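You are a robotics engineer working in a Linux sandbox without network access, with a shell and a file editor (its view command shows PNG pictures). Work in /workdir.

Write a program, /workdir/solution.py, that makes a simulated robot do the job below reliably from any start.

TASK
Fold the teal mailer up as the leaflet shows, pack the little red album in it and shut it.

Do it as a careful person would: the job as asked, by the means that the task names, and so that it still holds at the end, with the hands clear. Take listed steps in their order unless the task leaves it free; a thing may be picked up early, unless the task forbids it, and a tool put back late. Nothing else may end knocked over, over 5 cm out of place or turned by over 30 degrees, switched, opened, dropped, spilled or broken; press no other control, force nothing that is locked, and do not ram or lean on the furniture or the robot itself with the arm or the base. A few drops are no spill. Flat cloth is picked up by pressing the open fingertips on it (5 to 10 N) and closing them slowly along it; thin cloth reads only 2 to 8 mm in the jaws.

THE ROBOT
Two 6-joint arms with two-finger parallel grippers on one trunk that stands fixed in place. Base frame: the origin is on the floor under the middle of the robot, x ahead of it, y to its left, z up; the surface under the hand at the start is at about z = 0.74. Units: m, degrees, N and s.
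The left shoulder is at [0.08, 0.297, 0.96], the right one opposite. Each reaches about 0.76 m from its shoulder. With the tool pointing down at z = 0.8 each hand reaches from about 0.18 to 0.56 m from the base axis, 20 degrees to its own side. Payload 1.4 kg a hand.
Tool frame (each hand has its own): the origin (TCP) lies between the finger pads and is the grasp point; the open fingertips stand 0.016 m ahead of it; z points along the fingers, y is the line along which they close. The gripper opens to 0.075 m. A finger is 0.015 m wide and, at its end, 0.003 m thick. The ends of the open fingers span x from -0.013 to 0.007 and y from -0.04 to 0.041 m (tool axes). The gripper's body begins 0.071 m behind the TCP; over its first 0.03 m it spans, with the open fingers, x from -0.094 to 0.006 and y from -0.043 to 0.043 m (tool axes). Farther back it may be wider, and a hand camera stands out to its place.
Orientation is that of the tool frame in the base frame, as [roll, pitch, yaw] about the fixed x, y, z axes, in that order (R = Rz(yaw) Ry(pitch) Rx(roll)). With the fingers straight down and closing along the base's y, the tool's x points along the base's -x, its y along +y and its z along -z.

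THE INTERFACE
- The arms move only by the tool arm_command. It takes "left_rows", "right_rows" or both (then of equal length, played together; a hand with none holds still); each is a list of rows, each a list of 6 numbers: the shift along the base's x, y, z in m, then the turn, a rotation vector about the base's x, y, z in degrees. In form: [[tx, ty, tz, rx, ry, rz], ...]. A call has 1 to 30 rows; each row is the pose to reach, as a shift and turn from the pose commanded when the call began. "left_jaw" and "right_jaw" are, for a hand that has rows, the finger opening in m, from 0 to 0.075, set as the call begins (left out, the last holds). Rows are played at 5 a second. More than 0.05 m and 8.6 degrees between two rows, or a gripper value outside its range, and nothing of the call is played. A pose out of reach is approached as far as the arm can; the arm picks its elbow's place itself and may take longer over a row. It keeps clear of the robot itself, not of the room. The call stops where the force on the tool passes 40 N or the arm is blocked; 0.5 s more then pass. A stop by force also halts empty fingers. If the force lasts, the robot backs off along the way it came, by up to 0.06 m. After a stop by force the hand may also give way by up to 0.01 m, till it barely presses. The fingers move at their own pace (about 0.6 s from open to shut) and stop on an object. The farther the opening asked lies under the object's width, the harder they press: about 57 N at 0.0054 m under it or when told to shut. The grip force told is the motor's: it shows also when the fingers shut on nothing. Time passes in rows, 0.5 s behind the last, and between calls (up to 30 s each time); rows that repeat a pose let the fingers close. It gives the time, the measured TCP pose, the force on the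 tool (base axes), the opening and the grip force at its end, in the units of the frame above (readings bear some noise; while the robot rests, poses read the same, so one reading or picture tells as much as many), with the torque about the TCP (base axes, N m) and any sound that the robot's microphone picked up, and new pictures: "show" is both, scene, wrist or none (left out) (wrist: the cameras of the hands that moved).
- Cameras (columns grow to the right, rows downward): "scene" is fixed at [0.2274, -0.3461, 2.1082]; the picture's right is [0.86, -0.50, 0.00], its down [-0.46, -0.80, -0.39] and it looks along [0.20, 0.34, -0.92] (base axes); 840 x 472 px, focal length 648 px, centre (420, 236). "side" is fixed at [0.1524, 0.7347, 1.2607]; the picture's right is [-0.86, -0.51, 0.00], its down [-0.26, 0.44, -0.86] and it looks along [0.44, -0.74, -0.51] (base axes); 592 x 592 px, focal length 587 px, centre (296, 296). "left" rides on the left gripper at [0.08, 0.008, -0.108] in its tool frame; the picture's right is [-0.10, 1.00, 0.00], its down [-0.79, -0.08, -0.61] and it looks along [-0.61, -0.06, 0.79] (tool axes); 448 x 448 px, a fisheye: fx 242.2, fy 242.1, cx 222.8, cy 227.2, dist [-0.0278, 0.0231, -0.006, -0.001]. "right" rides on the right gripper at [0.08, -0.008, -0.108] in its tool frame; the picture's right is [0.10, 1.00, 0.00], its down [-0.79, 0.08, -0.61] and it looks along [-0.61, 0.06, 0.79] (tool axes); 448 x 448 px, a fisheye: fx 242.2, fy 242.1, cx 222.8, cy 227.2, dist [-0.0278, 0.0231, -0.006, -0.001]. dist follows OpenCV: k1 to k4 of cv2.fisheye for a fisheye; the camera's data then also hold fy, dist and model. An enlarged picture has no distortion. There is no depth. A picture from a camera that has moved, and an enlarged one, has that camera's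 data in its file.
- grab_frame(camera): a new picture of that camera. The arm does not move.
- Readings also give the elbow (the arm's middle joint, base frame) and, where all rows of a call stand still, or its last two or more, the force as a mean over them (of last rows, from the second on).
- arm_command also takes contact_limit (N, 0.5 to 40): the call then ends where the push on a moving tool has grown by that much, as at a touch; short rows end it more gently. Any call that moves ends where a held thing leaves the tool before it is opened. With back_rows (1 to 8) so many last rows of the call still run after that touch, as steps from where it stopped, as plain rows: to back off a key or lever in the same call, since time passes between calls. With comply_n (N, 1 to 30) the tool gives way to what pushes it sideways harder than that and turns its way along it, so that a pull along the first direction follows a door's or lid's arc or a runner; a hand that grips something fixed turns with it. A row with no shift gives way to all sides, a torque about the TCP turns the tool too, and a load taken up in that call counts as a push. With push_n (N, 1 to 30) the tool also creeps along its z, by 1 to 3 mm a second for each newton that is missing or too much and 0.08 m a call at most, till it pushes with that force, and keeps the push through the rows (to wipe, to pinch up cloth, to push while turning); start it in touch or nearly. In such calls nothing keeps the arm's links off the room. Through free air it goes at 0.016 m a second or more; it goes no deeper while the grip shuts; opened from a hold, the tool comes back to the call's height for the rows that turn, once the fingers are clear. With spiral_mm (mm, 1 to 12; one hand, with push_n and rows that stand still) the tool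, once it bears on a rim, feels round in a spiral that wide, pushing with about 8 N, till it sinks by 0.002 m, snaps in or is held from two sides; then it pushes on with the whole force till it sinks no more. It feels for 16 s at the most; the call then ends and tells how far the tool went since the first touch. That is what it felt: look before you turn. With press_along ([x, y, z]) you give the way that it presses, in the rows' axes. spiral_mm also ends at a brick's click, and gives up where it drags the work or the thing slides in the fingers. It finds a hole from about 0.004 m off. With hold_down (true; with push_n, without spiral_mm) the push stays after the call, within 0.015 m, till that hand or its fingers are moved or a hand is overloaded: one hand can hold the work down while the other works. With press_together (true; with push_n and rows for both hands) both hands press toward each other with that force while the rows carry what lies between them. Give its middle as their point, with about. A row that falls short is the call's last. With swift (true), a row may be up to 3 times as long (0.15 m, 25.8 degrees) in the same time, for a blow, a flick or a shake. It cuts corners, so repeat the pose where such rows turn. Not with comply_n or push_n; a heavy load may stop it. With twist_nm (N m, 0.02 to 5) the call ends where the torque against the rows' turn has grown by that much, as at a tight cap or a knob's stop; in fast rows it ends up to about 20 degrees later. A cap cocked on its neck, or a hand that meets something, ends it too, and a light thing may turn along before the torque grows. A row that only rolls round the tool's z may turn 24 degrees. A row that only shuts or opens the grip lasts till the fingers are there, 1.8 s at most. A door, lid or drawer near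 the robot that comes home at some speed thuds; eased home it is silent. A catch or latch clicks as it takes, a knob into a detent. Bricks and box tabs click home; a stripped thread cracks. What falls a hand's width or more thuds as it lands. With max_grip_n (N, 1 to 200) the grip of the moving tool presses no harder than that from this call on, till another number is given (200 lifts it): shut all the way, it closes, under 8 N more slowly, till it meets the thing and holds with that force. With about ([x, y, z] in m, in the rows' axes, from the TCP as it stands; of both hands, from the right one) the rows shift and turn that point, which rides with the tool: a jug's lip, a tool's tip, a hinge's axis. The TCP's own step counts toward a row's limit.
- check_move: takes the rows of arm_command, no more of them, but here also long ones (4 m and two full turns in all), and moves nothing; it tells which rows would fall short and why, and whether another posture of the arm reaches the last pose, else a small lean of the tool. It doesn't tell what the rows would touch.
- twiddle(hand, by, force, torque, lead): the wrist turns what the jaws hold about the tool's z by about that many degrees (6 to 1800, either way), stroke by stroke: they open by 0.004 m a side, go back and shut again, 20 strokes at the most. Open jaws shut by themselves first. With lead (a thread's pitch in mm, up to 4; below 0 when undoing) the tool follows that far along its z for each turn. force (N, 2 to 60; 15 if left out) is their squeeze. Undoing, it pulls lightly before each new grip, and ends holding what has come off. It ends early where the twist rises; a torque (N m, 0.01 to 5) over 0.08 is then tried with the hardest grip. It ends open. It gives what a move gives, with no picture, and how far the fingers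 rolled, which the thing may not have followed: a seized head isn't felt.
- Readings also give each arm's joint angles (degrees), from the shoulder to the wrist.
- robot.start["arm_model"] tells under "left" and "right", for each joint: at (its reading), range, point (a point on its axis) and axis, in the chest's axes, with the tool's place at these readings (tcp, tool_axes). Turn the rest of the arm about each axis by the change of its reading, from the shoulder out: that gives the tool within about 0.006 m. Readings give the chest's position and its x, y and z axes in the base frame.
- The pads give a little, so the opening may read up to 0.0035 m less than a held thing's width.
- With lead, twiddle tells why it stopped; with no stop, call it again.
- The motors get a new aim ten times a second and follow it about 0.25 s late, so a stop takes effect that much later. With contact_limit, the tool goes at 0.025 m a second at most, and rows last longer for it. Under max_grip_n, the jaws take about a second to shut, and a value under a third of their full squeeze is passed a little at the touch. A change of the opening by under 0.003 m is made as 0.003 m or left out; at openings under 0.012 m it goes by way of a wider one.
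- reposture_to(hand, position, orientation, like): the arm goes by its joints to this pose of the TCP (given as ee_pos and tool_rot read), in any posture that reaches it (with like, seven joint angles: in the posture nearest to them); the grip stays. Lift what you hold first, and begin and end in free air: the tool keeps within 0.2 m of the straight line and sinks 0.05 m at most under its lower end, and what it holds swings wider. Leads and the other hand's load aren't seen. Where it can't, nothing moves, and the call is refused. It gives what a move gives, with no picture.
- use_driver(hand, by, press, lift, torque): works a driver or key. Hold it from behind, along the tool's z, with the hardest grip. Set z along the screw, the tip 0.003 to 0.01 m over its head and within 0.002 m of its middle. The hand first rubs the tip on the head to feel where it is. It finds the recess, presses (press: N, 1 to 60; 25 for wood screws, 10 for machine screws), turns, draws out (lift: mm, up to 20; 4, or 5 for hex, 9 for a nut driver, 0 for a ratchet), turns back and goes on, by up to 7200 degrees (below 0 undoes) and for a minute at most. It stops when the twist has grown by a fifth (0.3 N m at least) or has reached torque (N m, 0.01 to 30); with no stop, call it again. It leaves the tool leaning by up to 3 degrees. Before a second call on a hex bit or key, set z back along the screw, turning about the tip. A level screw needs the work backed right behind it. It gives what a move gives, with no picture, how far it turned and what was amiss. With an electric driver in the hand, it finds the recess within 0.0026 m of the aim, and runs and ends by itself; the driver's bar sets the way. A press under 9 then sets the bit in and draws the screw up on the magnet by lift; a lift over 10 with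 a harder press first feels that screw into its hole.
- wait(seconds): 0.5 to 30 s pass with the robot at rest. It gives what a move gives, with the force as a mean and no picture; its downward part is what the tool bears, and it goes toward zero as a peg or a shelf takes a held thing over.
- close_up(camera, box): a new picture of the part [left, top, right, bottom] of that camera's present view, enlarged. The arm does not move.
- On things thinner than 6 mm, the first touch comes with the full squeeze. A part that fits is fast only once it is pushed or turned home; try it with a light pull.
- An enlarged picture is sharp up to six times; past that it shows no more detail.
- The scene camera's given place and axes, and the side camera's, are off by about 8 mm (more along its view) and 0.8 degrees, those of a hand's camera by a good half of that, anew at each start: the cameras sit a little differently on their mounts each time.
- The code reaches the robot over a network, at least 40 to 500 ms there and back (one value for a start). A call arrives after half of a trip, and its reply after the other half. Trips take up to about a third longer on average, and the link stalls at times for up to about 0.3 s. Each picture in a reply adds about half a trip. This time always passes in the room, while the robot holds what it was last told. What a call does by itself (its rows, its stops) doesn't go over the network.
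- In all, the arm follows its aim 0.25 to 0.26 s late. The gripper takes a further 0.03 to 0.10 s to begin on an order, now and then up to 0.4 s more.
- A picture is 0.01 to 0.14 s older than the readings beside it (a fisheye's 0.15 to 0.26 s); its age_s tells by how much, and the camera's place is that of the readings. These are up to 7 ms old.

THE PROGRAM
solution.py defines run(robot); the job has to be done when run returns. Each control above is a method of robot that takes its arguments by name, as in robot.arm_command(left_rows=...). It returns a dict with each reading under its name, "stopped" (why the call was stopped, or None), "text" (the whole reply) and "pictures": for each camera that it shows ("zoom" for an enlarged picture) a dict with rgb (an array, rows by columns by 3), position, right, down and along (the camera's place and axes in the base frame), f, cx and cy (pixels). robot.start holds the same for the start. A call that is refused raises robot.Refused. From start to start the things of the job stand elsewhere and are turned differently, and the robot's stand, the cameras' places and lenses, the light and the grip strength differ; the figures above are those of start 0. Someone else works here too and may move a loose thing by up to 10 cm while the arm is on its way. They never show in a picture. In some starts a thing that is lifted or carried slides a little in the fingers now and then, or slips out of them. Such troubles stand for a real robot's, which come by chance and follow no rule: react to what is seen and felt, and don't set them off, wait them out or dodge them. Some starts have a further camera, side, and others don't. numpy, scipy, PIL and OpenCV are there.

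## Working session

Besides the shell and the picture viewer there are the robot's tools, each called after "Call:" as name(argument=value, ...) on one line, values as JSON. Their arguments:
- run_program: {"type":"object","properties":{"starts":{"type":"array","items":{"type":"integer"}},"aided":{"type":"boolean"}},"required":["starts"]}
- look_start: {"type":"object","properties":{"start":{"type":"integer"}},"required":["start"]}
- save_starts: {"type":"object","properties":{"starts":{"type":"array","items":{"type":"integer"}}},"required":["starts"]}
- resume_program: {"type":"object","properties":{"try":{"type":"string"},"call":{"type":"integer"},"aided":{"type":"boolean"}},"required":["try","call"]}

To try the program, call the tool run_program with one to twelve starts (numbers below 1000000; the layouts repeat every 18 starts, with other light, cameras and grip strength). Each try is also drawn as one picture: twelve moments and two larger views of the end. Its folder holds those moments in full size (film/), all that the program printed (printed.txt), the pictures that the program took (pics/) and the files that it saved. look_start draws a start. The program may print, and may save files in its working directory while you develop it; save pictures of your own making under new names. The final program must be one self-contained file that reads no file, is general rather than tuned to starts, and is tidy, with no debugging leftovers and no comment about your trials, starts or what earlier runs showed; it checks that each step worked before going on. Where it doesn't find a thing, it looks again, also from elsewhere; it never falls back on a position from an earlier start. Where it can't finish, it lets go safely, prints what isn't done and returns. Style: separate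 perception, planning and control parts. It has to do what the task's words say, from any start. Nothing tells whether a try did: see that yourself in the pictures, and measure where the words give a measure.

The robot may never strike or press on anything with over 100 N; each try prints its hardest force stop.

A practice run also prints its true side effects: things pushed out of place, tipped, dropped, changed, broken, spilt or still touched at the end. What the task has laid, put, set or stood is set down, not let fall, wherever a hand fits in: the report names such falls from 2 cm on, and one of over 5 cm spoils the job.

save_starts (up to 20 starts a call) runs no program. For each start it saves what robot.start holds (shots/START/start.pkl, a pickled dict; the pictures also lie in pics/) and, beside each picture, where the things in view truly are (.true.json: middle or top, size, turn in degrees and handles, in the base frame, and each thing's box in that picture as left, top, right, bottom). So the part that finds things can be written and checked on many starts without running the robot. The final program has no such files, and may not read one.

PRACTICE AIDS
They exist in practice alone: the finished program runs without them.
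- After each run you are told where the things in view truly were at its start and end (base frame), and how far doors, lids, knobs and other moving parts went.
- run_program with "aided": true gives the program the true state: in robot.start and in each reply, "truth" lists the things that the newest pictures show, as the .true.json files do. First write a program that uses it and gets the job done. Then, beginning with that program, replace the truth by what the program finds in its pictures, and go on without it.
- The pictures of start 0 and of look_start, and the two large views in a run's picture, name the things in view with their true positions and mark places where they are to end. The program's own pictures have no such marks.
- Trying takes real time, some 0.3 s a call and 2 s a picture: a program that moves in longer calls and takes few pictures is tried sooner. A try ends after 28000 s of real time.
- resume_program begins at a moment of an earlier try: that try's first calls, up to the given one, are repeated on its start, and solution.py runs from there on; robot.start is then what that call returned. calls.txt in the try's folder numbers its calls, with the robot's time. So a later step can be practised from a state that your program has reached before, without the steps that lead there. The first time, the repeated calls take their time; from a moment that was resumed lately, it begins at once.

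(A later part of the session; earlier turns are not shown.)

```bash
cd /workdir; cat src/j_run.py; cat src/i_shut.py; cat /tmp/roll.py; cat dev/harness.py
```

```text
from i_shut import *

STAGES = [
    ("measure the arms", calibrate),
    ("lay the blank out", lay_out, take_front_wall),
    ("crease the back wall", hold_front_wall, crease_back_wall),
    ("fold the front wall", hold_front_wall, fold_front_wall),
    ("fold the back wall", hold_front_wall, fold_back_wall),
    ("fold the left side", hold_front_wall, fold_left_ears, fold_left_wall),
    ("change hands", hold_left_wall),
    ("fold the right side", hold_left_wall, fold_right_ears, fold_right_wall),
    ("pack the album", set_mailer_aside, pack_album),
    ("fold the lid's wings in", fold_wings, lower_lid),
    ("tuck the lid in", size_up_lid, bend_tuck, lower_tuck_edge, overfold_tuck, enter_tuck, press_lid),
]
ATTEMPTS = 5


def recover(bench, before, holders):
    """Take the hands away, but for one that held the mailer before and still does, and see how things stand."""
    for hand in HANDS:
        if hand not in holders or hand not in bench.grips or bench.hands[hand].opening < 1.2:
            bench.withdraw(hand)
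    if before is None:
        return
    expected = bench.box
    if bench.grips:
        bench.carry([before.level()], pressing(2))
    bench.box = bench.box.level().but({name: expected[name] for name in HINGES})
    loose = [name for name in HINGES if name not in bench.locked]
    bench.look(unless=[{name: before[name] for name in loose}], x=20, y=20, yaw=10, **dict.fromkeys(loose, 10))


def carry_out(bench, steps):
    """Work through the steps of a stage, beginning anew after a setback."""
    before, holders = bench.box, set(bench.grips)
    for bench.attempt in range(ATTEMPTS):
        try:
            if bench.attempt:
                recover(bench, before, holders)
                mark('recover')
            for step in steps:
                step(bench)
                mark(step.__name__)
            return
        except Setback as setback:
            note('SETBACK', step.__name__, setback)
            if bench.attempt == ATTEMPTS - 1:
                raise
            print(f"Trying again, because {setback}")


def run(robot):
    bench = Bench(robot)
    for index, (_, *steps) in enumerate(STAGES):
        try:
            carry_out(bench, steps)
        except Setback as setback:
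            print(f"Not done, because {setback}:", "; ".join(goal for goal, *_ in STAGES[index:]))
            break
    for hand in HANDS:
        with suppress(Setback):
            bench.withdraw(hand)
from h_fold import *

ALBUM_PICKING = vec(490, -160, TABLE + ALBUM_SIZE[2])
WING_GRIPS = {hand: Pinch(f"{hand} wing", SIDE[hand] * 110, 192.3, -90 - 42 * SIDE[hand], SIDE[hand]) for hand in HANDS}
TUCK_GRIP = Pinch("tuck", 50, 256.7, -112, 1)
LID_CREASE = vec(0, 59, 54.8)
BACKSTOP_OPENING = 24
BACKSTOP_TIP = pad(BACKSTOP_OPENING)
SHUTTING_PLACE = flat_mailer(420, 25, -48)


def set_mailer_aside(bench):
    goal = placed(bench.box, 390, 90, -89)
    if bench.grips or norm(bench.box.origin - goal.origin) > 25 or abs(bench.box["yaw"] - goal["yaw"]) > 8:
        hold_left_wall(bench)
        bench.carry(bench.toward(goal), pressing(2))
        bench.let_go("left", 30)
        bench.lift_off("left", 60)
        bench.rest("left")
        bench.look(x=8, y=8, yaw=4)


def album_grasp(album, heading, height):
    """Jaws across the album's width, from whichever of its ends lies nearer the heading."""
    heading += wrap(album.yaw + 90 - heading, 180)
    R = tool(12, heading + 180, heading)
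    return Pose(vec(*album.centre[:2], TABLE + height) - R @ TIP, R)


def roomier_heading(album, box):
    def room(heading):
        grasp = album_grasp(album, heading, 7)
        return min(freedom("right", grasp, 75), cKDTree(box.cloud()).query(hand_points(grasp, 75))[0].min())

    return max((album.yaw + 90, album.yaw - 90), key=room)


def pick_album(bench):
    hands, hand = bench.hands, "right"
    bench.find_album([hand])
    for _ in range(4):
        slide_album(bench, ALBUM_PICKING)
        heading = roomier_heading(bench.album, bench.box)
        bench.travel(hand, album_grasp(bench.album, heading, 70), jaw=75, settle=True)
        album = bench.find_album([hand])
        above = album_grasp(album, heading, 35)
        if norm(above.p - hands[hand].aim.p) < 40 and norm(turn_of(above.R @ hands[hand].aim.R.T)) < 15:
            hands.go(hand, above)
            hands.settle(hand)
            hands.go(hand, album_grasp(album, heading, 7), step=10)
            hands.grip({hand: 0}, max_grip_n=30)
            say('album', hand)
            require(holds_album(bench), "the album was missed")
            return
    raise Setback("the album did not lie still")


def holds_album(bench):
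    return bench.hands["right"].jaw == 0 and abs(bench.hands["right"].opening - ALBUM_SIZE[0]) < 5


def place_album(bench, trail):
    """The hand leans away from the upright lid, so the album is set down by one edge first. trail gets the poses passed."""
    hands, hand = bench.hands, "right"
    height = bench.fingertip(hand)[2]

    def holding(x, y, up, force=ZERO):
        return at(bench.box.level(), (x, y, height + up), turn(12 * EX) @ tool(12, 180, 0), force=force)

    def follow(*poses):
        for pose in poses:
            hands.go(hand, pose, swing=8, hold=0)
            trail.append(pose)

    lifted, turned = shifted(hands[hand].aim, 14 * EZ), holding(250, 100, 18)
    follow(lifted, lifted._replace(p=turned.p), halfway(hand, lifted._replace(p=turned.p), turned), turned)
    bench.confirm()
    follow(holding(210, -18, 18), holding(165, -18, 74), holding(5, -18, 74), holding(5, 2, 70))
    say('above', hand); peek('above')
    bench.confirm()
    hands.go(hand, [holding(5, 4, 22), holding(5, 5, 8), holding(5, 5, 8, -3 * EZ)], step=12)
    say('down', hand)
    require(holds_album(bench), "the album slipped out of the fingers")
    hands.go(hand, holding(5, 5, 7), 66, hold=3, max_grip_n=200)
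    hands.go(hand, drawn_back(hands[hand].aim, 80), hold=0)


def album_is_packed(bench):
    """Look into the mailer from above."""
    bench.travel("right", at(bench.box.level(), (40, -20, 130), turn(12 * EX) @ tool(12, 180, 0)), jaw=66)
    box = bench.look(x=10, y=10, yaw=6)
    album = find_album([bench.eyes.wrist("right")], TABLE + CARD)
    note('   album in box', album and (box.own(album.centre).round(), wrap(album.yaw - box["yaw"] - 90, 180)))
    return album is not None and (np.abs(box.own(album.centre)[:2]) < (35, 25)).all()


def pack_album(bench):
    """Carry the album over; if that fails with it still in the fingers, it is put back."""
    hands = bench.hands
    if bench.album is None and album_is_packed(bench):
        return
    pick_album(bench)
    trail, bench.album = [hands["right"].aim], None
    try:
        place_album(bench, trail)
    except Setback:
        if holds_album(bench):
            hands.go("right", trail[::-1], step=15)
        raise
    require(album_is_packed(bench), "the album is not in the mailer")


def winged(box, angle, **angles):
    return box.but({"left wing": angle, "right wing": angle}, **angles)


def fold_wings(bench):
    """Take both wings, turn them in, and lower the lid until they stand between the side walls."""
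    hands = bench.hands
    for hand in HANDS:
        bench.travel(hand, drawn_back(WING_GRIPS[hand].pose(bench.box), 70), jaw=50)
    bench.confirm()
    hands.move({hand: WING_GRIPS[hand].pose(bench.box) for hand in HANDS}, step=15)
    hands.settle(*HANDS)
    bench.close_on(WING_GRIPS)
    bench.look()
    grips()
    bench.carry(bench.toward(winged(placed(bench.box, 462, 0, -90, back=89, lid=0), 0)), step=12)
    box = bench.look(x=8, y=8, yaw=4).level()
    grips()
    bench.carry([winged(box, wing, lid=lid) for wing, lid in ((20, 0), (40, 3), (60, 7), (80, 11), (90, 16))], swing=7)
    peek('twisted')
    bench.carry([winged(box, wing, lid=lid) for wing, lid in ((94, 23), (96, 31), (96, 38))], swing=4)
    peek('swung')
    bench.carry([winged(bench.box, 92)])
    bench.look(lid=6, z=3, pitch=4)
    grips()


def lookout(hand, box):
    """A pose clear of the lid's swing from which the hand's camera sees the lid from the side."""
    states = [box.level().but(yaw=box["yaw"] - turned, back=90, lid=56, tuck=0) for turned in (0, 12, 24)]
    poses = [at(state, (-170, 30, 110), tool(42, -5, -165)) if hand == "left" else drawn_back(TUCK_GRIP.pose(state), 70)
             for state in states]
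    return max(poses, key=lambda pose: min(35, freedom(hand, pose, 75)))


def lower_lid(bench):
    """Change over to the tuck flap, and bend the lid down so that it stays half shut."""
    hands = bench.hands
    bench.release("right", 36)
    bench.look(lid=6, z=3, pitch=4, roll=3, yaw=4)
    bench.travel("right", drawn_back(TUCK_GRIP.pose(bench.box), 45), jaw=50, settle=True)
    bench.look()
    hands.go("right", TUCK_GRIP.pose(bench.box), step=12)
    bench.close_on({"right": TUCK_GRIP})
    hands.go("right", TUCK_GRIP.pose(bench.box, -2.5 * EZ))
    bench.release("left", 36, 55)
    bench.travel("left", lookout("left", bench.box))
    box = bench.look(x=8, y=8, yaw=4, lid=6, pitch=4).level()
    grips()
    with suppress(Halt):
        bench.carry([box.but(lid=lid, tuck=tuck) for lid, tuck in ((46, -3), (58, -15), (70, -15), (82, -20))], pressing(2.5), step=12, hold=15)
    peek('lid down')
    bench.carry([box.but(lid=62, tuck=-10)] + [placed(box, 462 - 42 * t, 25 * t, -90 + 42 * t, lid=52, tuck=-5) for t in (0.1, 0.4, 0.7, 1)], pressing(1))
    bench.release("right", 40, 50)
    bench.box = bench.box.but(lid=47, tuck=0)
    bench.look(x=10, y=10, yaw=6, lid=8, tuck=6)


def along(angle):
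    """Direction of the lid, or of the tuck flap, turned forward from upright by the angle."""
    return vec(0, -sin(angle), cos(angle))


def tuck_point(lid, tuck, distance):
    return LID_CREASE + 114.4 * along(lid) + distance * along(lid + tuck)


def backstop(box, y=63, force=0):
    """One left fingertip behind the back wall, the other over its upper edge."""
    return at(box, (0, y, 49), tool(58, -55, -158), BACKSTOP_TIP, (0, -force, -0.2 * force))


def ready_backstop(bench):
    box = bench.box.level()
    require(norm(box.origin - SHUTTING_PLACE.origin) < 80, "the mailer has slid too far from its place")
    off, ready = norm(bench.hands["left"].pose.p - backstop(box).p), shifted(backstop(box, 78), 5 * EZ)
    if off > 30:
        bench.travel("left", ready, jaw=BACKSTOP_OPENING, settle=True)
    elif off > 6:
        bench.hands.go("left", ready, BACKSTOP_OPENING)
        bench.hands.settle("left")


def push_against_backstop(bench, poses, jaws=(), share=0.65):
    """A halt lets both hands go slack, so the move is then taken up again."""
    box = bench.box.level()
    for way in (poses, poses[-1:], poses[-1:]):
        stops = [backstop(box, force=share * max(0, pose.force @ box.axes[:, 1])) for pose in way]
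        with suppress(Halt):
            bench.hands.move({"right": way, "left": stops}, jaws, step=8)
            return


def guide(bench, stages, gain=0.7):
    """Take the right hand through poses and openings, allowing at each for its error and the mailer's give at the one before."""
    box, correction = bench.box.level(), ZERO
    for pose, opening in stages:
        push_against_backstop(bench, [shifted(pose, correction)], {"right": opening})
        error = (bench.hands["right"].pose.p - pose.p) @ box.axes - (bench.fingertip("left", BACKSTOP_TIP)[1] - 63) * EY
        correction = np.clip(correction - gain * box.axes @ error, -20, 20)
        note('   want', error.round()); say('astride', 'right', pad(opening)); say('stop', 'left', BACKSTOP_TIP); peek('astride')


def on_lid(box, lid, push=0, off=0):
    inward = along(lid + 90)
    return at(box, LID_CREASE + 95 * along(lid) - (off + CARD / 2) * inward, turn(10 * EX) @ tool(0, 0, 0), force=push * inward)


def tuck_is_in(box):
    return box["lid"] > 66 and tuck_point(box["lid"], box["tuck"], 46.3)[1] > -60


def inspect_lid(bench, guesses):
    for hand in HANDS:
        bench.travel(hand, lookout(hand, bench.box), jaw=75)
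    return bench.look(unless=[dict(lid=lid, tuck=tuck) for lid, tuck in guesses], x=8, y=8, yaw=6, lid=7, tuck=12)


def size_up_lid(bench):
    """After a setback, lid and tuck flap may stand anyhow."""
    if bench.attempt:
        inspect_lid(bench, [(lid, tuck) for lid in (36, 50, 64, 76) for tuck in (0, 35, 70, 100)] + [(90, 90)])


def bend_tuck(bench):
    """Bend the tuck flap down over the front wall with the fingers' sloping edges."""
    hands, edge = bench.hands, vec(-20, 0, 0)

    def wedge(lid, tuck, slope, along_lid=0, across=0, off=0):
        point = tuck_point(lid, tuck, 46.3)
        force = along_lid * unit(LID_CREASE - point) + across * along(lid + tuck + 90)
        return at(bench.box.level(), point + off * along(90 - slope), tool(37 - slope, 90, -90), edge, force)

    lid, tuck = bench.box["lid"], bench.box["tuck"]
    if tuck > 20:
        return
    ready_backstop(bench)
    bench.travel("right", wedge(lid, tuck, 40, off=22), jaw=20, settle=True)
    lid = bench.confirm()["lid"]
    hands.go("left", backstop(bench.box.level()), step=10)
    hands["right"].contact = edge
    lowering = [(lid, tuck, 42), (lid + 5, tuck, 45, 2, 1), (max(lid + 5, 70), tuck, 48, 2.5, 2), (87, tuck, 48, 3.5, 3)]
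    bending = [stage for stage in ((87, 20, 46, 4, 4.5), (86, 45, 35, 3, 5), (84, 62, 22, 2, 5.5), (83, 70, 15, 2, 6)) if stage[1] > tuck]
    push_against_backstop(bench, [wedge(*stage) for stage in lowering])
    push_against_backstop(bench, [wedge(*stage) for stage in bending])
    say('wedge', 'right', edge); say('stop', 'left', BACKSTOP_TIP); peek('wedge')
    push_against_backstop(bench, [wedge(84, 62, 20), wedge(84, 40, 25, off=15), wedge(74, 28, 30, off=25)])
    hands["right"].contact = TIP
    bench.box = bench.box.but(lid=72, tuck=30)
    bench.look(unless=[dict(lid=73, tuck=0), dict(lid=60, tuck=45)], x=8, y=8, yaw=6, lid=10, tuck=12)
    require(bench.box["tuck"] > 20, "the tuck flap's crease did not give")


def lower_tuck_edge(bench):
    """Press the lid down until the tuck flap's edge stands only a little above the front wall."""
    for height in (74, 62, 50):
        box = bench.box.level()
        if box["tuck"] > 68 or tuck_point(box["lid"], box["tuck"], 46.3)[2] < 88:
            return
        low = next((lid for lid in range(50, 87) if tuck_point(lid, box["tuck"], 46.3)[2] < height), 87)
        bench.travel("right", on_lid(box, box["lid"], off=20), jaw=0, settle=True)
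        box = bench.confirm().level()
        bench.hands.go("right", [on_lid(box, lid, push) for lid, push in zip(np.linspace(box["lid"], low, 3), (0, 1, 1.5))], step=8, hold=8)
        say('press', 'right'); peek('press')
        bench.lift_off("right", 60)
        bench.box = box.but(lid=low - 3)
        bench.look(unless=[dict(lid=box["lid"])], x=8, y=8, yaw=4, lid=8)


def glance(bench, *guesses):
    """The mailer as it is while the hands are at work on its lid; each guess gives the angles of lid and tuck flap."""
< truncated lines 347-366 >
...push, off)

    def astride(lid, tuck, lean, push, depth):
        opening = min(75, (46.3 * sin(tuck) + CARD + depth * sin(lid - lean)) / cos(lid - lean))
        pose = on_edge(lid, tuck, lean, opening, depth, push)
        return pose._replace(force=pose.force - (tuck > 125) * EZ), opening

    def folded(tuck):
        """The lid rises as the flap goes round, so that the flap's edge passes over the front wall."""
        return min(lid - 3, np.interp(tuck, (40, 55, 100), (74, 71, 60))), tuck

    def squeezing():
        """It is cut short if the lid rises so far that its wings might come out."""
        if glance(bench, (58, 100), (48, 95))["lid"] > 46:
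            yield astride(57, 122, 21, 2.5, 9)
            if glance(bench, (53, 118), (43, 113))["lid"] > 47:
                yield astride(56, 138, 29, 1.5, 11)
                yield astride(56, 138, 29, 1.5, 11)
                yield astride(52, 112, 20, 0.5, 17)

    def span():
        return bench.fingertip("left", BACKSTOP_TIP)[1] - bench.fingertip("right", pad(hands["right"].jaw))[1]

    if box["tuck"] > 68:
        return
    ready_backstop(bench)
    bench.travel("right", shifted(spanning(box["lid"], box["tuck"], off=12), 25 * EZ), jaw=75, settle=True)
    box = bench.confirm().level()
    hands.go("left", backstop(box), step=10)
    lid, tuck, stiffness = box["lid"] + 4, box["tuck"], np.interp(box["tuck"], (32, 55), (1, 0.45))
    hands.go("right", spanning(lid, tuck, off=10), step=10)
    hands.settle("right")
    say('astride', 'right', pad(75)); say('stop', 'left', BACKSTOP_TIP); peek('astride')
    way = [spanning(lid, tuck, off=-3), spanning(lid, tuck, 2 * stiffness), spanning(*folded(tuck + 12), 5 * stiffness)]
    push_against_backstop(bench, way)
    say('astride', 'right', pad(75)); say('stop', 'left', BACKSTOP_TIP); peek('astride')
    for push in (6.5, 7.5, 8.5, 9.5, 10.5, 12):
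        if span() < 140:
            break
        push_against_backstop(bench, [spanning(*folded(max(55, tuck + 25)), push * stiffness)])
        say('astride', 'right', pad(75)); say('stop', 'left', BACKSTOP_TIP); peek('astride')
    state = glance(bench, (65, 75), (56, tuck), (lid, tuck))
    require(span() > 108 and state["lid"] > 50 and state["tuck"] > tuck + 12, "the finger lost the tuck flap's edge")
    push_against_backstop(bench, [on_edge(*folded(100), 17, 70, 8, 3)], {"right": 70})
    say('astride', 'right', pad(72)); say('stop', 'left', BACKSTOP_TIP); peek('astride')
    require(span() > 100, "the finger lost the tuck flap's edge")
    guide(bench, squeezing(), 0.5)
    push_against_backstop(bench, [on_edge(51, 85, 20, 75, 16), shifted(on_edge(50, 72, 20, 75, 14), -6 * box.axes[:, 1])], {"right": 75})
    say('astride', 'right', pad(75)); say('stop', 'left', BACKSTOP_TIP); peek('astride')
    hands.go("right", shifted(on_edge(50, 72, 20, 75, -20), -10 * box.axes[:, 1]), step=10)
    bench.box = box.but(lid=47, tuck=76)
    bench.look(unless=[dict(lid=60, tuck=48), dict(lid=33, tuck=77), dict(lid=lid, tuck=tuck)], x=8, y=8, yaw=6, lid=8, tuck=12)
    require(bench.box["tuck"] > 62, "the tuck flap did not stay folded")


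def enter_tuck(bench):
    """With one fingertip on the tuck flap and one on the lid, guide the flap in behind the front wall."""
    hands, box, lean = bench.hands, bench.box.level(), 26

    def on_flap(lid, tuck, opening, push=0, down=0, off=0, reach=33):
        inward = along(lid + tuck + 90)
        point = tuck_point(lid, tuck, reach) - (off + CARD / 2) * inward
        return at(box, point, turn(lean * EX) @ tool(0, 0, 0), pad(opening), push * inward + down * along(lid + 90))

    def on_both(lid, tuck, opening, *forces):
        return on_flap(lid, tuck, opening, *forces, reach=opening * sin(lean + 90 - lid) / sin(tuck) - 2)

    if tuck_is_in(box):
        return
    ready_backstop(bench)
    bench.travel("right", shifted(on_flap(box["lid"], box["tuck"], 56, off=16), 20 * EZ), jaw=56, settle=True)
    box = bench.confirm().level()
    lid, tuck = box["lid"], box["tuck"]
    hands.move({"left": backstop(box), "right": on_flap(lid, tuck, 56, off=14)}, step=10)
    hands.settle("right")
    push_against_backstop(bench, [on_flap(lid, tuck, 46)], {"right": 46})
    push_against_backstop(bench, [on_flap(55, 95, 46, 2.3), on_flap(55, 112, 46, 3.2)])
    say('flap', 'right', pad(46)); say('stop', 'left', BACKSTOP_TIP); peek('astride')
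    guide(bench, [(on_both(lid, tuck, 38, 2.2, 1.8), 38) for lid, tuck in ((58, 115), (63, 115), (68, 114), (73, 112), (77, 110), (78, 109))])
    back = bench.fingertip("right", pad(-38))
    push_against_backstop(bench, [at(box, back, turn(12 * EX) @ tool(0, 0, 0), pad(-58))], {"right": 58})
    say('open', 'right', pad(58)); peek('open')
    hands.go("right", shifted(hands["right"].aim, 30 * EZ), step=12)
    bench.box = box.but(lid=73, tuck=100)
    bench.look(unless=[dict(lid=68, tuck=70), dict(lid=55, tuck=77)], x=8, y=8, yaw=6, lid=6, tuck=10)
    require(tuck_is_in(bench.box), "the tuck flap did not go in behind the front wall")


def press_lid(bench):
    hands, box = bench.hands, bench.box.level()
    bench.withdraw("left")
    bench.travel("right", on_lid(box, box["lid"], off=20), jaw=0, settle=True)
    box = bench.confirm().level()
    hands.go("right", [on_lid(box, box["lid"]), on_lid(box, max(80, box["lid"]), 3), on_lid(box, 90, 5), on_lid(box, 90, 7)], step=8, hold=10)
    say('press', 'right'); peek('press')
    bench.lift_off("right", 60)
    bench.box = box.but(lid=90, tuck=90)
    box = inspect_lid(bench, [(73, 100), (68, 70), (80, 50)])
    require(box["lid"] > 84 and box["tuck"] > 68, "the lid did not stay shut")
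import sys; sys.path.insert(0,'/workdir/dev')
from harness import *
def roll(bench,hand,levers):
    hands, box = bench.hands, bench.box.level(); hands.wait(0.5)
    def finger(*place, **more): return over_side(hand, box, *place, **more)
    hands.go(hand, [finger(64, 79, 42, 52, (-1, -1)), finger(52, 56, 25, 52, (-1, -2))], 52, step=8)
    hands.go(hand, finger(55, 38, 15, 45, (0, -2)), 45, step=8)
    hands.go(hand, [finger(55, 20, 0, 42, (0, -1)), finger(55, 15, -3, 42)], 42, step=8, hold=3)
    hands.go(hand, finger(88, 17, -3), 0, rows=3, hold=6)
    true_say('squeeze',hand)
    for grip, push, lean, z in levers:
        if not tabs_clicked(bench, hand):
            with suppress(Halt):
                hands.go(hand, finger(90, z, lean, force=(0, -push)), 0, swing=4, hold=4, max_grip_n=grip)
            true_say('lever',hand)
    hands.go(hand, finger(90, 17, -6), hold=0); true_say('back',hand)
    hands.go(hand, finger(90, 18, -3), 35, hold=3, max_grip_n=200)
    hands.go(hand, finger(90, 72, 0), hold=0); true_say('off',hand)
"""dev wrapper: notes, truth comparison, overlays, state save/resume"""
import sys,pickle,time,os,traceback,copy; sys.path.insert(0,'/workdir/src')
import g_job,f_control,e_plan,d_see,h_fold,i_shut,j_run
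from j_run import *
np.set_printoptions(precision=1,suppress=True,linewidth=200)
LOG=open('notes.txt','a')
def note(*a): print(*a,file=LOG,flush=True)
ab=lambda k:''.join(w[0] for w in k.split())
TRUE={'front wall':'front','back wall':'back','lid':'lid','tuck flap':'tuck'}
for s in ('left','right'): TRUE.update({f'{s} front ear':f'{s} front ear',f'{s} back ear':f'{s} back ear',f'{s} lid wing':f'{s} wing',f'{s} outer wall':f'{s} outer',f'{s} wall top':f'{s} top',f'{s} inner wall':f'{s} inner'})
class Proxy:
    def __init__(s,robot,side=True):
        s.robot=robot; s.n=0; s.truth={}; s.Refused=robot.Refused; s.start=dict(robot.start); s.last=robot.start; s.take(robot.start)
        if not side: s.start['pictures']={k:v for k,v in s.start['pictures'].items() if k!='side'}
    def take(s,r):
        if 'left_ee_pos' in r: s.last=r
        for t in r.get('truth') or []: s.truth[t['name'].replace('teal mailer ','')]=dict(t,n=s.n)
    def __getattr__(s,name):
        def call(**k):
            if name=='arm_command' and G.get('skip',0)>0: G['skip']-=1; return dict(s.last,stopped=None,text='')
            s.n+=1; r=getattr(s.robot,name)(**k); s.take(r)
            extra=[l[:150] for l in r['text'].split('\n') if l and not any(l.startswith(x) for x in ('time','left_','right_','chest','left joints allow','right joints allow','stops so far'))] if name=='arm_command' else [name+' '+l for l in r['text'].split('\n') if 'heard' in l]
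            if extra: note('   !',s.n,extra)
            return r
        return call
G={}
def draw(view,m,size=400):
    im=np.ascontiguousarray(view.data['rgb'][...,::-1]).copy(); st=m.stacked(); P=rim_points(st); px=view.project(P); vis=unhidden(st,rim_points(st,out=1.0),view.position)
    for p,v in zip(px,vis):
        if v and np.abs(p).max()<5000: cv2.circle(im,(int(p[0]*8),int(p[1]*8)),7,(255,0,255),-1,cv2.LINE_AA,3)
    H,W=im.shape[:2]
    if W>H: c=int(np.clip(np.median(px[:,0]),H//2,W-H//2)); im=im[:,c-H//2:c+H//2]
    return cv2.resize(im,(size,size),interpolation=cv2.INTER_AREA)
def compare(box,since):
    R=G['robot']; T=R.truth; out=[]; m=T.get('teal mailer')
    if m and m['n']>=since:
        off=G.get('off',np.zeros(3)); p=turn(EZ*off[2])@(np.array([*m['centre'][:2],0])*1000-G.get('c0',ZERO))+G.get('c0',ZERO)+[*off[:2],0]
        out.append(f"dxy={(box.origin-p)[:2].round().astype(int)} dyaw={box['yaw']-m['yaw']-off[2]:.0f} tilt={m['tilt']}")
    for k,v in T.items():
        if k in TRUE and v['n']>=since and (abs(v['now'])>4 or abs(box[TRUE[k]])>4) and not (TRUE[k] in G['bench'].locked and abs(v['now']-90)<3):
            e=box[TRUE[k]]-v['now']; out.append(f"{ab(TRUE[k])}={v['now']:.0f}"+(f"({e:+.0f})" if abs(e)>=2.5 else ''))
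    return ' '.join(out)
def seen(views,fit,spread):
    R=G['robot']; m=fit.box; box=G['bench'].box
    note(f"  [{R.n}] look {m.origin[:2].round().astype(int)} {m['yaw']:.0f} z{m['z']-TABLE:.0f} p{m['pitch']:.0f} r{m['roll']:.0f} n{fit.agreeing} b{100*bare_share(views,m):.0f} |",compare(m,R.n-len(views)+1) if R.truth else ' '.join(f"{ab(k)}={m[k]:.0f}" for k in HINGES if abs(m[k])>4 and k not in G['bench'].locked))
    cv2.imwrite(f'look_{R.n:04d}.jpg',np.hstack([draw(v,m) for v in views]))
    pickle.dump(([({k:(cv2.imencode('.png',x)[1] if k=='rgb' else x) for k,x in v.data.items()},v.position,v.axes) for v in views],dict(box),spread,dict(m),{k:v for k,v in R.truth.items() if v['n']>R.n-len(views)},G.get('off'),G.get('c0')),open(f'look_{R.n:04d}.pkl','wb'))
def say(tag,hand,tip=TIP):
    b=G['bench']; a=b.hands[hand]; p=a.pose; r=G['robot'].last
    note(f"  [{G['robot'].n}] {tag} {hand[0]} {b.box.own(p.p+p.R@tip).round().astype(int)} e={((p.p-a.aim.p)@b.box.axes).round().astype(int)} F={(np.array(r[hand+'_contact_force'])@b.box.axes).round().astype(int)} w={a.opening:.1f}")
def way_logged(hand,*a,**k):
    t=time.time(); way,cost=e_plan.plan_way(hand,*a,**k)
    if cost>3: note(f'    [{G["robot"].n}] travel {hand} cost {cost:.1f}')
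    return way,cost
def album_logged(views,*a,**k):
    A=d_see.find_album(views,*a,**k); t=G['robot'].truth.get('little red album')
    note(f'  [{G["robot"].n}] album',A and (A.centre.round(),round(A.yaw)),(A.centre[:2]-np.array(t['centre'][:2])*1000-G.get('off',ZERO)[:2],round(wrap(A.yaw-t['yaw'],180))) if A and t else '')
    pickle.dump(([({k:(cv2.imencode('.png',x)[1] if k=='rgb' else x) for k,x in v.data.items()},v.position,v.axes) for v in views],a,t,G.get('off')),open(f'album_{G["robot"].n:04d}.pkl','wb')); return A
def solve_logged(S,box):
    out=d_see.solve_arm_errors(S,box); pickle.dump((S,dict(box)),open('sightings.pkl','wb')); t=G['robot'].truth.get('teal mailer')
    if t: G['c0']=np.array([*t['centre'][:2],0])*1000; G['off']=np.r_[out[1].origin[:2]-G['c0'][:2],out[1]['yaw']-t['yaw']]
    note('  calib',[len(v) for v in S.values()],f'misfit {out[2]:.2f}','off',G.get('off')); return out
g_job.seen=seen; g_job.plan_way=way_logged; g_job.find_album=i_shut.find_album=album_logged; g_job.solve_arm_errors=solve_logged; g_job.say=say; g_job.note=note
def save(name):
    b=G['bench']; R=G['robot']
    if G.get('saved')==R.n: return
    G['saved']=R.n
    st=dict(n=R.n,arms=b.hands.arms,offsets=b.eyes.offsets,fixed={k:v.data for k,v in b.eyes.fixed.items()},bench={k:v for k,v in vars(b).items() if k not in('hands','eyes')},G={k:G[k] for k in('off','c0') if k in G})
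    pickle.dump(st,open(f'state_{R.n}.pkl','wb')); note(f'=== {name} done at call {R.n}')
def peek(tag):
    if G.get("nopeek"): return
    b=G['bench']; R=G['robot']; n=R.n; b.eyes.enlarged('scene',b.box.cloud()); T=R.truth; m=T.get('teal mailer')
    note(f'  [{R.n}] peek {tag}:',f"tilt={m['tilt']}" if m and m['tilt']>1 else '',*[f"{ab(TRUE[k])}={v['now']:.0f}" for k,v in T.items() if k in TRUE and v['n']>n and abs(v['now'])>G.get('least',4) and not (TRUE[k] in b.locked and abs(v['now']-90)<3)])
def grips(): note('   grips',*[f'{h[0]}:{g.x:.0f},{g.y:.0f},{g.heading:.0f}' for h,g in G['bench'].grips.items()])
for M in (g_job,h_fold,i_shut,j_run): M.mark=save; M.say=say; M.note=note; M.peek=peek; M.grips=grips
def begin(robot,resume=None,side=True):
    R=G['robot']=Proxy(robot,side)
    if resume:
        st=pickle.load(open(f'/workdir/runs/{resume[0]}/state_{resume[1]}.pkl','rb')); R.n=st['n']; G.update(st['G'])
        b=Bench.__new__(Bench); b.hands=Hands.__new__(Hands); b.hands.robot=R; b.hands.heard=''; b.hands.arms=st['arms']
        b.eyes=Eyes.__new__(Eyes); b.eyes.robot=R; b.eyes.hands=b.hands; b.eyes.offsets=st['offsets']; b.eyes.fixed={k:View(v) for k,v in st['fixed'].items() if side or k=='scene'}; b.attempt=0; vars(b).update(st['bench'])
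    else: b=Bench(R)
    G['bench']=b; return b
def steps(robot,names,resume=None,side=True):
    b=begin(robot,resume,side)
    for f in names:
        try: f(b)
        except Setback as e: note('SETBACK',f.__name__,e,'at call',G['robot'].n); return
        except Exception: note(traceback.format_exc()[-900:]); return
        save(f.__name__)
def stages(robot,first=0,last=99,resume=None,side=True,extra=()):
    b=begin(robot,resume,side)
    for _,*S in list(extra)+STAGES[first:last]:
        try: carry_out(b,S)
        except Setback as e: note('GAVE UP',e,'at call',G['robot'].n); break
        except Exception: note(traceback.format_exc()[-900:]); return
    if last>=len(STAGES):
        for h in HANDS:
            with suppress(Setback): b.withdraw(h)
def true_box():
    b=G['bench']; m=G['robot'].truth['teal mailer']; off=G.get('off',np.zeros(3)); p=turn(EZ*off[2])@(np.array([*m['centre'][:2],0])*1000-G['c0'])+G['c0']+[*off[:2],0]
    return b.box.level().but(x=p[0],y=p[1],yaw=m['yaw']+off[2])
def true_say(tag,hand,tip=TIP):
    b=G['bench']; peek(tag); box=true_box(); p=b.hands[hand].pose; r=G['robot'].last; q=b.hands[OTHER[hand]].pose
    note(f"      true-frame tip {box.own(p.p+p.R@tip).round(1)} z={(p.R[:,2]@box.axes).round(2)} F={(np.array(r[hand+'_contact_force'])@box.axes).round()} w={b.hands[hand].opening:.1f} other {box.own(q.p).round()} box {box.origin[:2].round()} {box['yaw']:.1f}")
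```

```bash
cd /workdir; cat src/g_job.py; cat src/f_control.py
```

```text
from f_control import *

WORK_PLACE = flat_mailer(380, 70, -80)
ALBUM_PARKING = vec(600, -185, TABLE + ALBUM_SIZE[2])


class Bench:
    """What is known of the things on the table, and the moves that all steps share."""

    def __init__(self, robot):
        self.hands = Hands(robot)
        self.eyes = Eyes(robot, self.hands)
        self.box, self.album = None, None
        self.grips, self.locked = {}, set()
        self.attempt = 0

    def varied(self, *values):
        """Another value for each attempt at a stage."""
        return values[self.attempt % len(values)]

    def things(self):
        points = [np.full((1, 3), 1e4)]
        if self.box is not None:
            points.append(self.box.cloud())
        if self.album is not None:
            corners = album_corners(self.album)
            points += [np.linspace(a, b, 8) for a in corners[:4] for b in corners[:4]]
        return np.vstack(points)

    def travel(self, hand, goal, jaw=None, settle=False):
        """Through free air, round the things and the other hand."""
        arm, other = self.hands[hand], self.hands[OTHER[hand]]
        obstacle = np.vstack([hand_points(other.pose, other.opening), wrist_points(other.hand, other.pose)])
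        for room in (25, 45, 70):
            with suppress(Halt):
                way, _ = plan_way(hand, arm.aim, goal, max(arm.jaw, jaw or 0), self.things(), obstacle, room)
                self.hands.go(hand, way, jaw, step=35, swing=8)
                if settle:
                    self.hands.settle(hand)
                return
        raise Setback(f"the {hand} hand found no way")

    def rest(self, *hands):
        for hand in hands:
            if norm(self.hands[hand].aim.p - rest_pose(hand).p) > 20:
                self.travel(hand, rest_pose(hand))

    def find_flat(self, hands=()):
        """Search the whole table for the flat mailer, with the hands' cameras too if the fixed ones don't show it."""
        views = [self.eyes.enlarged(camera, vec((150, -250, TABLE), (150, 450, TABLE), (750, 450, TABLE), (750, -250, TABLE)))
                 for camera in self.eyes.fixed] + [self.eyes.wrist(hand) for hand in hands]
        box, share = find_flat_mailer(views)
        if share < 0.55 and not hands:
            for hand in HANDS:
                self.travel(hand, reach_out(hand, vec(330, -150 * SIDE[hand], TABLE + 230), 5))
            return self.find_flat(HANDS)
        require(share > 0.5, "the flat mailer was not found")
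        self.box = fit_edges(views, box, dict(x=30, y=30, yaw=10), (8, 0.8), (20, 12, 8, 5, 3)).box

    def look(self, hands=HANDS, unless=(), **spread):
        """Update the mailer's state; spread names what is less certain than usual, unless lists other angles that it may have."""
        usual = dict(x=5, y=5, z=0.7, yaw=2, pitch=0.7, roll=0.7, **{name: 2.5 for name in HINGES if name not in self.locked})
        spread = {**usual, **{name.replace("_", " "): sigma for name, sigma in spread.items()}}
        guesses = [self.box.but(angles) for angles in ({}, *unless)]
        views = self.eyes.views(self.box, hands)
        fit = best_fit(views, [fit_mailer(views, guess, spread) for guess in guesses])
        if fit.agreeing < 150 or bare_share(views, fit.box) > 0.22:
            seen(views, fit, spread)
            views = self.eyes.views(self.box, hands, 160)
            guesses += [relocate(views, guess) for guess in guesses]
            fit = best_fit(views, [fit_mailer(views, guess, {**spread, "x": 10, "y": 10, "yaw": 6}) for guess in guesses])
        seen(views, fit, spread)
        require(fit.agreeing > 40, "the mailer was not seen")
        self.box = fit.box
        self.grips = {hand: grip.as_held(self.box, self.hands[hand].pose) for hand, grip in self.grips.items()}
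        return self.box

    def confirm(self):
        """Look again after the hands have travelled to the loose mailer."""
        before, box = self.box, self.look(x=10, y=10, yaw=6)
        require(norm(box.origin - before.origin) < 15 and abs(box["yaw"] - before["yaw"]) < 8, "the mailer was moved")
        return box

    def fingertip(self, hand, tip=TIP):
        """Where it is, in the mailer's frame."""
        pose = self.hands[hand].pose
        return self.box.own(pose.p + pose.R @ tip)

    def close_on(self, grips, thickness=(1.2, 4.0), **options):
        self.hands.grip(dict.fromkeys(grips, 0), **options)
        for hand, grip in grips.items():
            require(thickness[0] < self.hands[hand].opening < thickness[1], f"the {hand} hand missed the {grip.panel} panel")
            self.grips[hand] = grip

    def let_go(self, hand, opening):
        self.grips.pop(hand, None)
        self.hands.go(hand, self.hands[hand].aim._replace(force=ZERO), opening, hold=4, max_grip_n=200)

    def release(self, hand, opening, distance=60):
        self.let_go(hand, opening)
        self.hands.go(hand, drawn_back(self.hands[hand].aim, distance), step=15, hold=0)

    def withdraw(self, hand):
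        """From wherever the hand is to its resting place."""
        arm = self.hands[hand]
        arm.contact = TIP
        if norm(arm.aim.p - rest_pose(hand).p) > 20:
            with suppress(Halt):
                self.release(hand, min(75, arm.opening + 20) if arm.opening > 1.2 else 0, 50)
            self.rest(hand)
        self.grips.pop(hand, None)

    def carry(self, states, forces=lambda hand, state: ZERO, step=14, **options):
        """Take the mailer through the states with the hands that hold it."""
        self.hands.move({hand: [above_table(grip.pose(state, forces(hand, state)), 3) for state in states]
                         for hand, grip in self.grips.items()}, step=step, **options)
        self.box = states[-1]
        for hand in self.grips:
            require(self.hands[hand].opening > 1.2, f"the card slipped out of the {hand} hand")

    def toward(self, goal, count=None):
        count = count or int(max(abs(goal[name] - self.box[name]) for name in goal if name not in "xyz") / 12) + 1
        return [self.box.toward(goal, share) for share in np.arange(1, count + 1) / count]

    def hold_down(self, hand, point, R, force):
        self.travel(hand, at(self.box, point + 40 * EZ, R), jaw=0)
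        self.hands.go(hand, landing(at(self.box, point, R, force=-force * EZ)), step=12)

    def lift_off(self, hand, height=45):
        pose = self.hands[hand].aim._replace(force=ZERO)
        self.hands.go(hand, [pose, shifted(pose, height * EZ)], step=15, hold=0)

    def find_album(self, hands=()):
        place = vec((300, -350, TABLE), (300, 100, TABLE), (850, 100, TABLE), (850, -350, TABLE))
        if self.album is not None:
            place = self.album.centre + 110 * np.array([EX, EY, -EX, -EY])
        album = find_album([self.eyes.enlarged("scene", place)] + [self.eyes.wrist(hand) for hand in hands])
        for point in (vec(480, -200, TABLE + 200), vec(480, -50, TABLE + 200), vec(380, -150, TABLE + 200)):
            if album is None:
                self.travel("right", reach_out("right", point, 20))
                album = find_album([self.eyes.snap("scene"), self.eyes.wrist("right")])
        require(album is not None, "the album was not found")
        self.album = album
        return album


def calibrate(bench):
    """Learn the errors of arms and cameras by looking at the flat mailer from many sides."""
    hands, eyes = bench.hands, bench.eyes
    bench.rest(*HANDS)
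    bench.find_flat()
    box, random, sightings = bench.box, np.random.default_rng(1), {hand: [] for hand in HANDS}
    eyes.align("scene", box)
    for hand in HANDS:
        arm, poses = hands[hand], survey_poses(hand, box, random)
        waiting = [next(poses) for _ in range(13)]
        while waiting:
            nearest = min(range(len(waiting)), key=lambda i: norm(joints(hand, waiting[i]) - joints(hand, arm.aim)))
            bench.travel(hand, waiting.pop(nearest), jaw=75)
            view = eyes.snap(hand)
            nominal = view.position, view.axes
            view.position, view.axes = arm.errors.true_camera(*nominal, arm.reading, arm.travel)
            if found := sight_camera(view, box):
                sightings[hand].append(Sighting(arm.reading, arm.travel, nominal, *found))
        require(len(sightings[hand]) >= 8, f"the {hand} hand's camera did not see the mailer")
        bench.rest(hand)
    after = fit_edges([eyes.enlarged("scene", box.cloud())], box, dict(x=30, y=30, yaw=10))
    require(after.agreeing > 100 and norm(after.box.origin - box.origin) < 3, "the mailer was moved")
    errors, bench.box, misfit = solve_arm_errors(sightings, box)
    require(misfit < 1.5, "the pictures of the mailer disagree")
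    for hand in HANDS:
        hands[hand].errors = errors[hand]
        hands[hand].aim = hands[hand].pose
    for camera in list(eyes.fixed):
        if not eyes.align(camera, bench.box) and camera != "scene":
            del eyes.fixed[camera]


def slide_album(bench, goal):
    """Put the closed fingertips on the album and draw it along the table."""
    hands, hand = bench.hands, "right"
    for tries in range(6):
        top = bench.album.centre + EZ * ALBUM_SIZE[2] / 2
        if norm(top - goal) < 25:
            return
        require(tries < 5, "the album could not be slid")
        inward = near_corner(bench.album, hand) if norm(top - SHOULDER[hand]) > 700 else ZERO
        start, end, press = top + inward, goal + inward, -6 * EZ
        touch = dragging_posture(hand, [start + 40 * EZ, start, end])
        bench.travel(hand, touch(start + 40 * EZ), jaw=75, settle=True)
        if norm(bench.find_album([hand]).centre + EZ * ALBUM_SIZE[2] / 2 - top) > 20:
            continue
        hands.grip({hand: 0})
        hands.go(hand, landing(touch(start, press)), step=10)
        way = [touch(point, press + 2.5 * unit(end - start)) for point in np.linspace(start, end, 6)[1:]]
        say('pressed', hand)
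        hands.go(hand, way[0], step=4, hold=0)
        say('drawn', hand)
        hands.go(hand, way[1:] + [touch(end), touch(end + 60 * EZ)], step=12)
        hands.grip({hand: 75})
        bench.album = bench.album._replace(centre=goal - EZ * ALBUM_SIZE[2] / 2)
        bench.find_album([hand])


def lay_out(bench):
    """Make room, and draw the flat mailer to where both hands can work on it."""
    hands = bench.hands
    for _ in range(4):
        bench.rest(*HANDS)
        bench.find_flat()
        box = bench.look((), z=0.01, pitch=0.01, roll=0.01, left_top=8).level()
        spots, states = drag_plan(box, WORK_PLACE)
        swept = np.vstack([state.cloud() for state in states + [flat_mailer(350, 30, -55), flat_mailer(360, 50, -100)]])
        album = bench.find_album()
        if album.centre[0] < 560 or cKDTree(swept).query(album.centre)[0] < 70:
            slide_album(bench, ALBUM_PARKING)
        if norm(box.origin - WORK_PLACE.origin) < 20 and abs(box["yaw"] - WORK_PLACE["yaw"]) < 6:
            return

        def touch(hand, state, up=0, force=ZERO):
            return reach_out(hand, state.origin + state.axes @ spots[hand][0] + up * EZ, spots[hand][1], force)

        for hand in HANDS:
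            bench.travel(hand, touch(hand, box, 35), jaw=0)
        if norm(bench.look(x=20, y=20, yaw=6).origin - box.origin) > 8:
            continue
        hands.move({hand: landing(touch(hand, box, force=-8 * EZ)) for hand in HANDS}, step=12)
        hands.move({hand: [touch(hand, b, force=5.5 * unit((touch(hand, b).p - touch(hand, a).p) * [1, 1, 0]) - 8 * EZ)
                           for a, b in zip(states, states[1:])] for hand in HANDS}, step=10)
        bench.box = WORK_PLACE
        hands.move({hand: [touch(hand, WORK_PLACE, force=-4 * EZ), touch(hand, WORK_PLACE, 60)] for hand in HANDS}, step=12)
    raise Setback("the mailer could not be drawn to the work place")
from e_plan import *

FRICTION = vec(0.2, 1.25, 0.8, 0.6, 0.7, 0.55)
STIFFNESS = vec(80, 80, 80, 10, 10, 10) * 1000 * np.pi / 180


class Arm:
    """What is known of one arm. aim is the true pose that is wanted; command is what the motors were told for it."""

    def __init__(self, hand, reply):
        self.hand, self.errors = hand, ArmErrors(hand, ArmErrors.USUAL)
        self.travel, self.trim, self.contact = np.zeros(6), np.zeros(6), TIP
        self.read(reply)
        self.jaw = self.opening
        self.forget_command()

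    def read(self, reply):
        R = Rotation.from_euler("xyz", reply[f"{self.hand}_tool_rot"], degrees=True).as_matrix()
        self.reading = Pose(1000 * np.array(reply[f"{self.hand}_ee_pos"], float), R)
        self.opening = 1000 * reply[f"{self.hand}_grip_width"]
        self.posture = [float(angle) for angle in reply[f"{self.hand}_joint angles"]]

    @property
    def pose(self):
        return self.errors.true_pose(self.reading, self.travel)

    def forget_command(self):
        self.command, self.aim, self.trim = self.reading, self.pose, np.zeros(6)

    def joint_error(self):
        return self.errors.read_joints(self.pose) - self.errors.read_joints(self.aim)

    def commands(self, aims):
        """Lead each aim by the joints' friction, and by their give under the force that is to be exerted."""
        before, last, commands = self.errors.read_joints(self.aim), self.command, []
        for aim in aims:
            q = self.errors.read_joints(aim)
            self.travel = np.where(np.abs(q - before) > 0.02, np.sign(q - before), self.travel)
            _, points, axes = linkage(self.hand, q)
            give = np.cross(axes, aim.p + aim.R @ self.contact - points) @ aim.force / STIFFNESS
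            led = q + (FRICTION + BACKLASH) * self.travel + give + self.trim
            p, R, _ = linkage(self.hand, np.clip(led, LIMITS[:, 0] - [0, 0, 4, 0, 0, 0], LIMITS[:, 1]))[0]
            shift, rotation = p - last.p, turn_of(R @ last.R.T)
            last = Pose(last.p + shift * min(1, 48 / (norm(shift) + 1e-9)), turn(rotation * min(1, 8.4 / (norm(rotation) + 1e-9))) @ last.R)
            commands.append(last)
            before = q
        return commands


class Hands:
    """Moves both arms through true poses."""

    def __init__(self, robot):
        self.robot, self.heard = robot, ""
        self.arms = {hand: Arm(hand, robot.start) for hand in HANDS}

    def __getitem__(self, hand):
        return self.arms[hand]

    def take(self, reply):
        for arm in self.arms.values():
            arm.read(reply)
        return self.listen(reply)

    def listen(self, reply):
        self.heard += "".join(re.findall(r"heard:.*", reply["text"]))
        return reply

    def wait(self, seconds):
        self.take(self.robot.wait(seconds=seconds))

    def move(self, ways, jaws=(), step=25, swing=6, rows=1, hold=2, **options):
        """ways gives a pose or a list of poses for each hand; each leg takes at least so many rows."""
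        jaws = dict(jaws)
        ways = {**{hand: self[hand].aim for hand in jaws}, **ways}
        ways = {hand: [self[hand].aim] + ([way] if isinstance(way, Pose) else list(way)) for hand, way in ways.items()}
        aims = {hand: [] for hand in ways}
        for i in range(1, max(map(len, ways.values()))):
            legs = {hand: (way[min(i - 1, len(way) - 1)], way[min(i, len(way) - 1)]) for hand, way in ways.items()}
            n = int(np.ceil(max(max(norm(b.p - a.p) / step, norm(turn_of(b.R @ a.R.T)) / swing, norm(b.force - a.force) / 3, rows)
                                for a, b in legs.values()) - 1e-6))
            for hand, (a, b) in legs.items():
                rotation = turn_of(b.R @ a.R.T)
                aims[hand] += [Pose(a.p + (b.p - a.p) * t, turn(rotation * t) @ a.R, a.force + (b.force - a.force) * t)
                               for t in np.arange(1, n + 1) / n]
        aims = {hand: way + way[-1:] * hold for hand, way in aims.items()}
        for first in range(0, max(map(len, aims.values())), 30):
            self.play({hand: way[first:first + 30] for hand, way in aims.items()}, jaws, options)

    def play(self, aims, jaws, options, chances=2):
        """One call to the robot. It is taken up again if it only stopped because open jaws lost touch with card."""
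        arguments, commands = dict(options), {hand: self[hand].commands(way) for hand, way in aims.items()}
        for hand, way in commands.items():
            start = self[hand].command
            arguments[f"{hand}_rows"] = [np.r_[(pose.p - start.p) / 1000, turn_of(pose.R @ start.R.T)].tolist() for pose in way]
            if hand in jaws:
                self[hand].jaw = jaws[hand]
                arguments[f"{hand}_jaw"] = jaws[hand] / 1000
        try:
            reply = self.take(self.robot.arm_command(**arguments))
        except self.robot.Refused as refusal:
            raise Setback(f"a move was refused: {refusal}") from refusal
        if reason := reply["stopped"]:
            ways = {hand: aims.get(hand, [self[hand].aim] * max(map(len, aims.values()))) for hand in HANDS}
            for arm in self.arms.values():
                arm.forget_command()
            brushed = re.search(r"row (\d+) \((left|right) hand\): the held thing", reason)
            if chances and brushed and self[brushed[2]].jaw > 0:
                return self.play({hand: way[int(brushed[1]) - 1:] for hand, way in ways.items()}, jaws, options, chances - 1)
            raise (Halt if "held thing" in reason or "blocked" in reason else Setback)(reason)
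        short = {hand: int(row) for hand, row in re.findall(r"(left|right) hand out of reach[^:]*: row (\d+)", reply["text"])}
        last = min(short.values(), default=0) - 1
        for hand in aims:
            self[hand].command, self[hand].aim = commands[hand][last], aims[hand][last]
        for hand in short:
            self.anchor(hand)
        if short:
            raise Halt(f"the {' and '.join(short)} hand fell short")

    def anchor(self, hand):
        """After a move that fell short, make the commanded pose the present one."""
        arm = self[hand]
        angles = Rotation.from_matrix(arm.reading.R).as_euler("xyz", degrees=True).tolist()
        with suppress(self.robot.Refused):
            self.take(self.robot.reposture_to(hand=hand, position=(arm.reading.p / 1000).tolist(), orientation=angles, like=arm.posture))
        arm.forget_command()

    def go(self, hand, way, jaw=None, **options):
        self.move({hand: way}, {} if jaw is None else {hand: jaw}, **options)

    def grip(self, jaws, **options):
        self.move({}, jaws, hold=4, **options)

    def settle(self, *hands, tolerance=2.0):
        """Take out what is left of the error, in free air."""
        for _ in range(3):
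            off = [self[h] for h in hands if norm(self[h].pose.p - self[h].aim.p) > tolerance
                   or norm(turn_of(self[h].pose.R @ self[h].aim.R.T)) > 1.5]
            if not off:
                return
            for arm in off:
                error = arm.joint_error()
                large = np.abs(error) > 0.15
                arm.travel = np.where(large, -np.sign(error), arm.travel)
                arm.trim = np.clip(arm.trim - 0.7 * error * large, -1.5, 1.5)
            self.move({arm.hand: arm.aim for arm in off})


class Eyes:
    """Takes pictures and corrects their cameras' places."""

    def __init__(self, robot, hands):
        self.robot, self.hands = robot, hands
        self.fixed = {name: View(picture) for name, picture in robot.start["pictures"].items() if name in ("scene", "side")}
        self.offsets = {name: np.zeros(6) for name in self.fixed}

    def snap(self, camera):
        return View(self.hands.listen(self.robot.grab_frame(camera=camera))["pictures"][camera])

    def wrist(self, hand):
        view, arm = self.snap(hand), self.hands[hand]
        view.position, view.axes = arm.errors.true_camera(view.position, view.axes, arm.reading, arm.travel)
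        return view

    def enlarged(self, camera, points, border=45):
        """A fixed camera's picture of the part of its view that holds the points, or of all of it."""
        whole = self.fixed[camera]
        pixels, edge = whole.project(points), border * whole.density(points.mean(0))
        box = np.clip([pixels.min(0) - edge, pixels.max(0) + edge], 0, whole.size[::-1]).astype(int)
        if (box[1] - box[0]).min() < 30:
            view = self.snap(camera)
        else:
            view = View(self.hands.listen(self.robot.close_up(camera=camera, box=box.ravel().tolist()))["pictures"]["zoom"])
        view.move(self.offsets[camera])
        return view

    def align(self, camera, box):
        """Correct a fixed camera's place by the flat mailer; tells whether it saw enough of it."""
        self.offsets[camera] = np.zeros(6)
        fit = fit_edges([self.enlarged(camera, box.cloud())], box, {}, (10, 1), (35, 25, 15, 8, 5, 3, 3))
        self.offsets[camera] = fit.offsets[0]
        return fit.agreeing > 100

    def views(self, box, hands=HANDS, border=45):
        views = [self.enlarged(camera, box.cloud(), border) for camera in self.fixed] + [self.wrist(hand) for hand in hands]
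        for view in views:
            view.scale = max(view.density(box.origin), 1.2)
        return views
```

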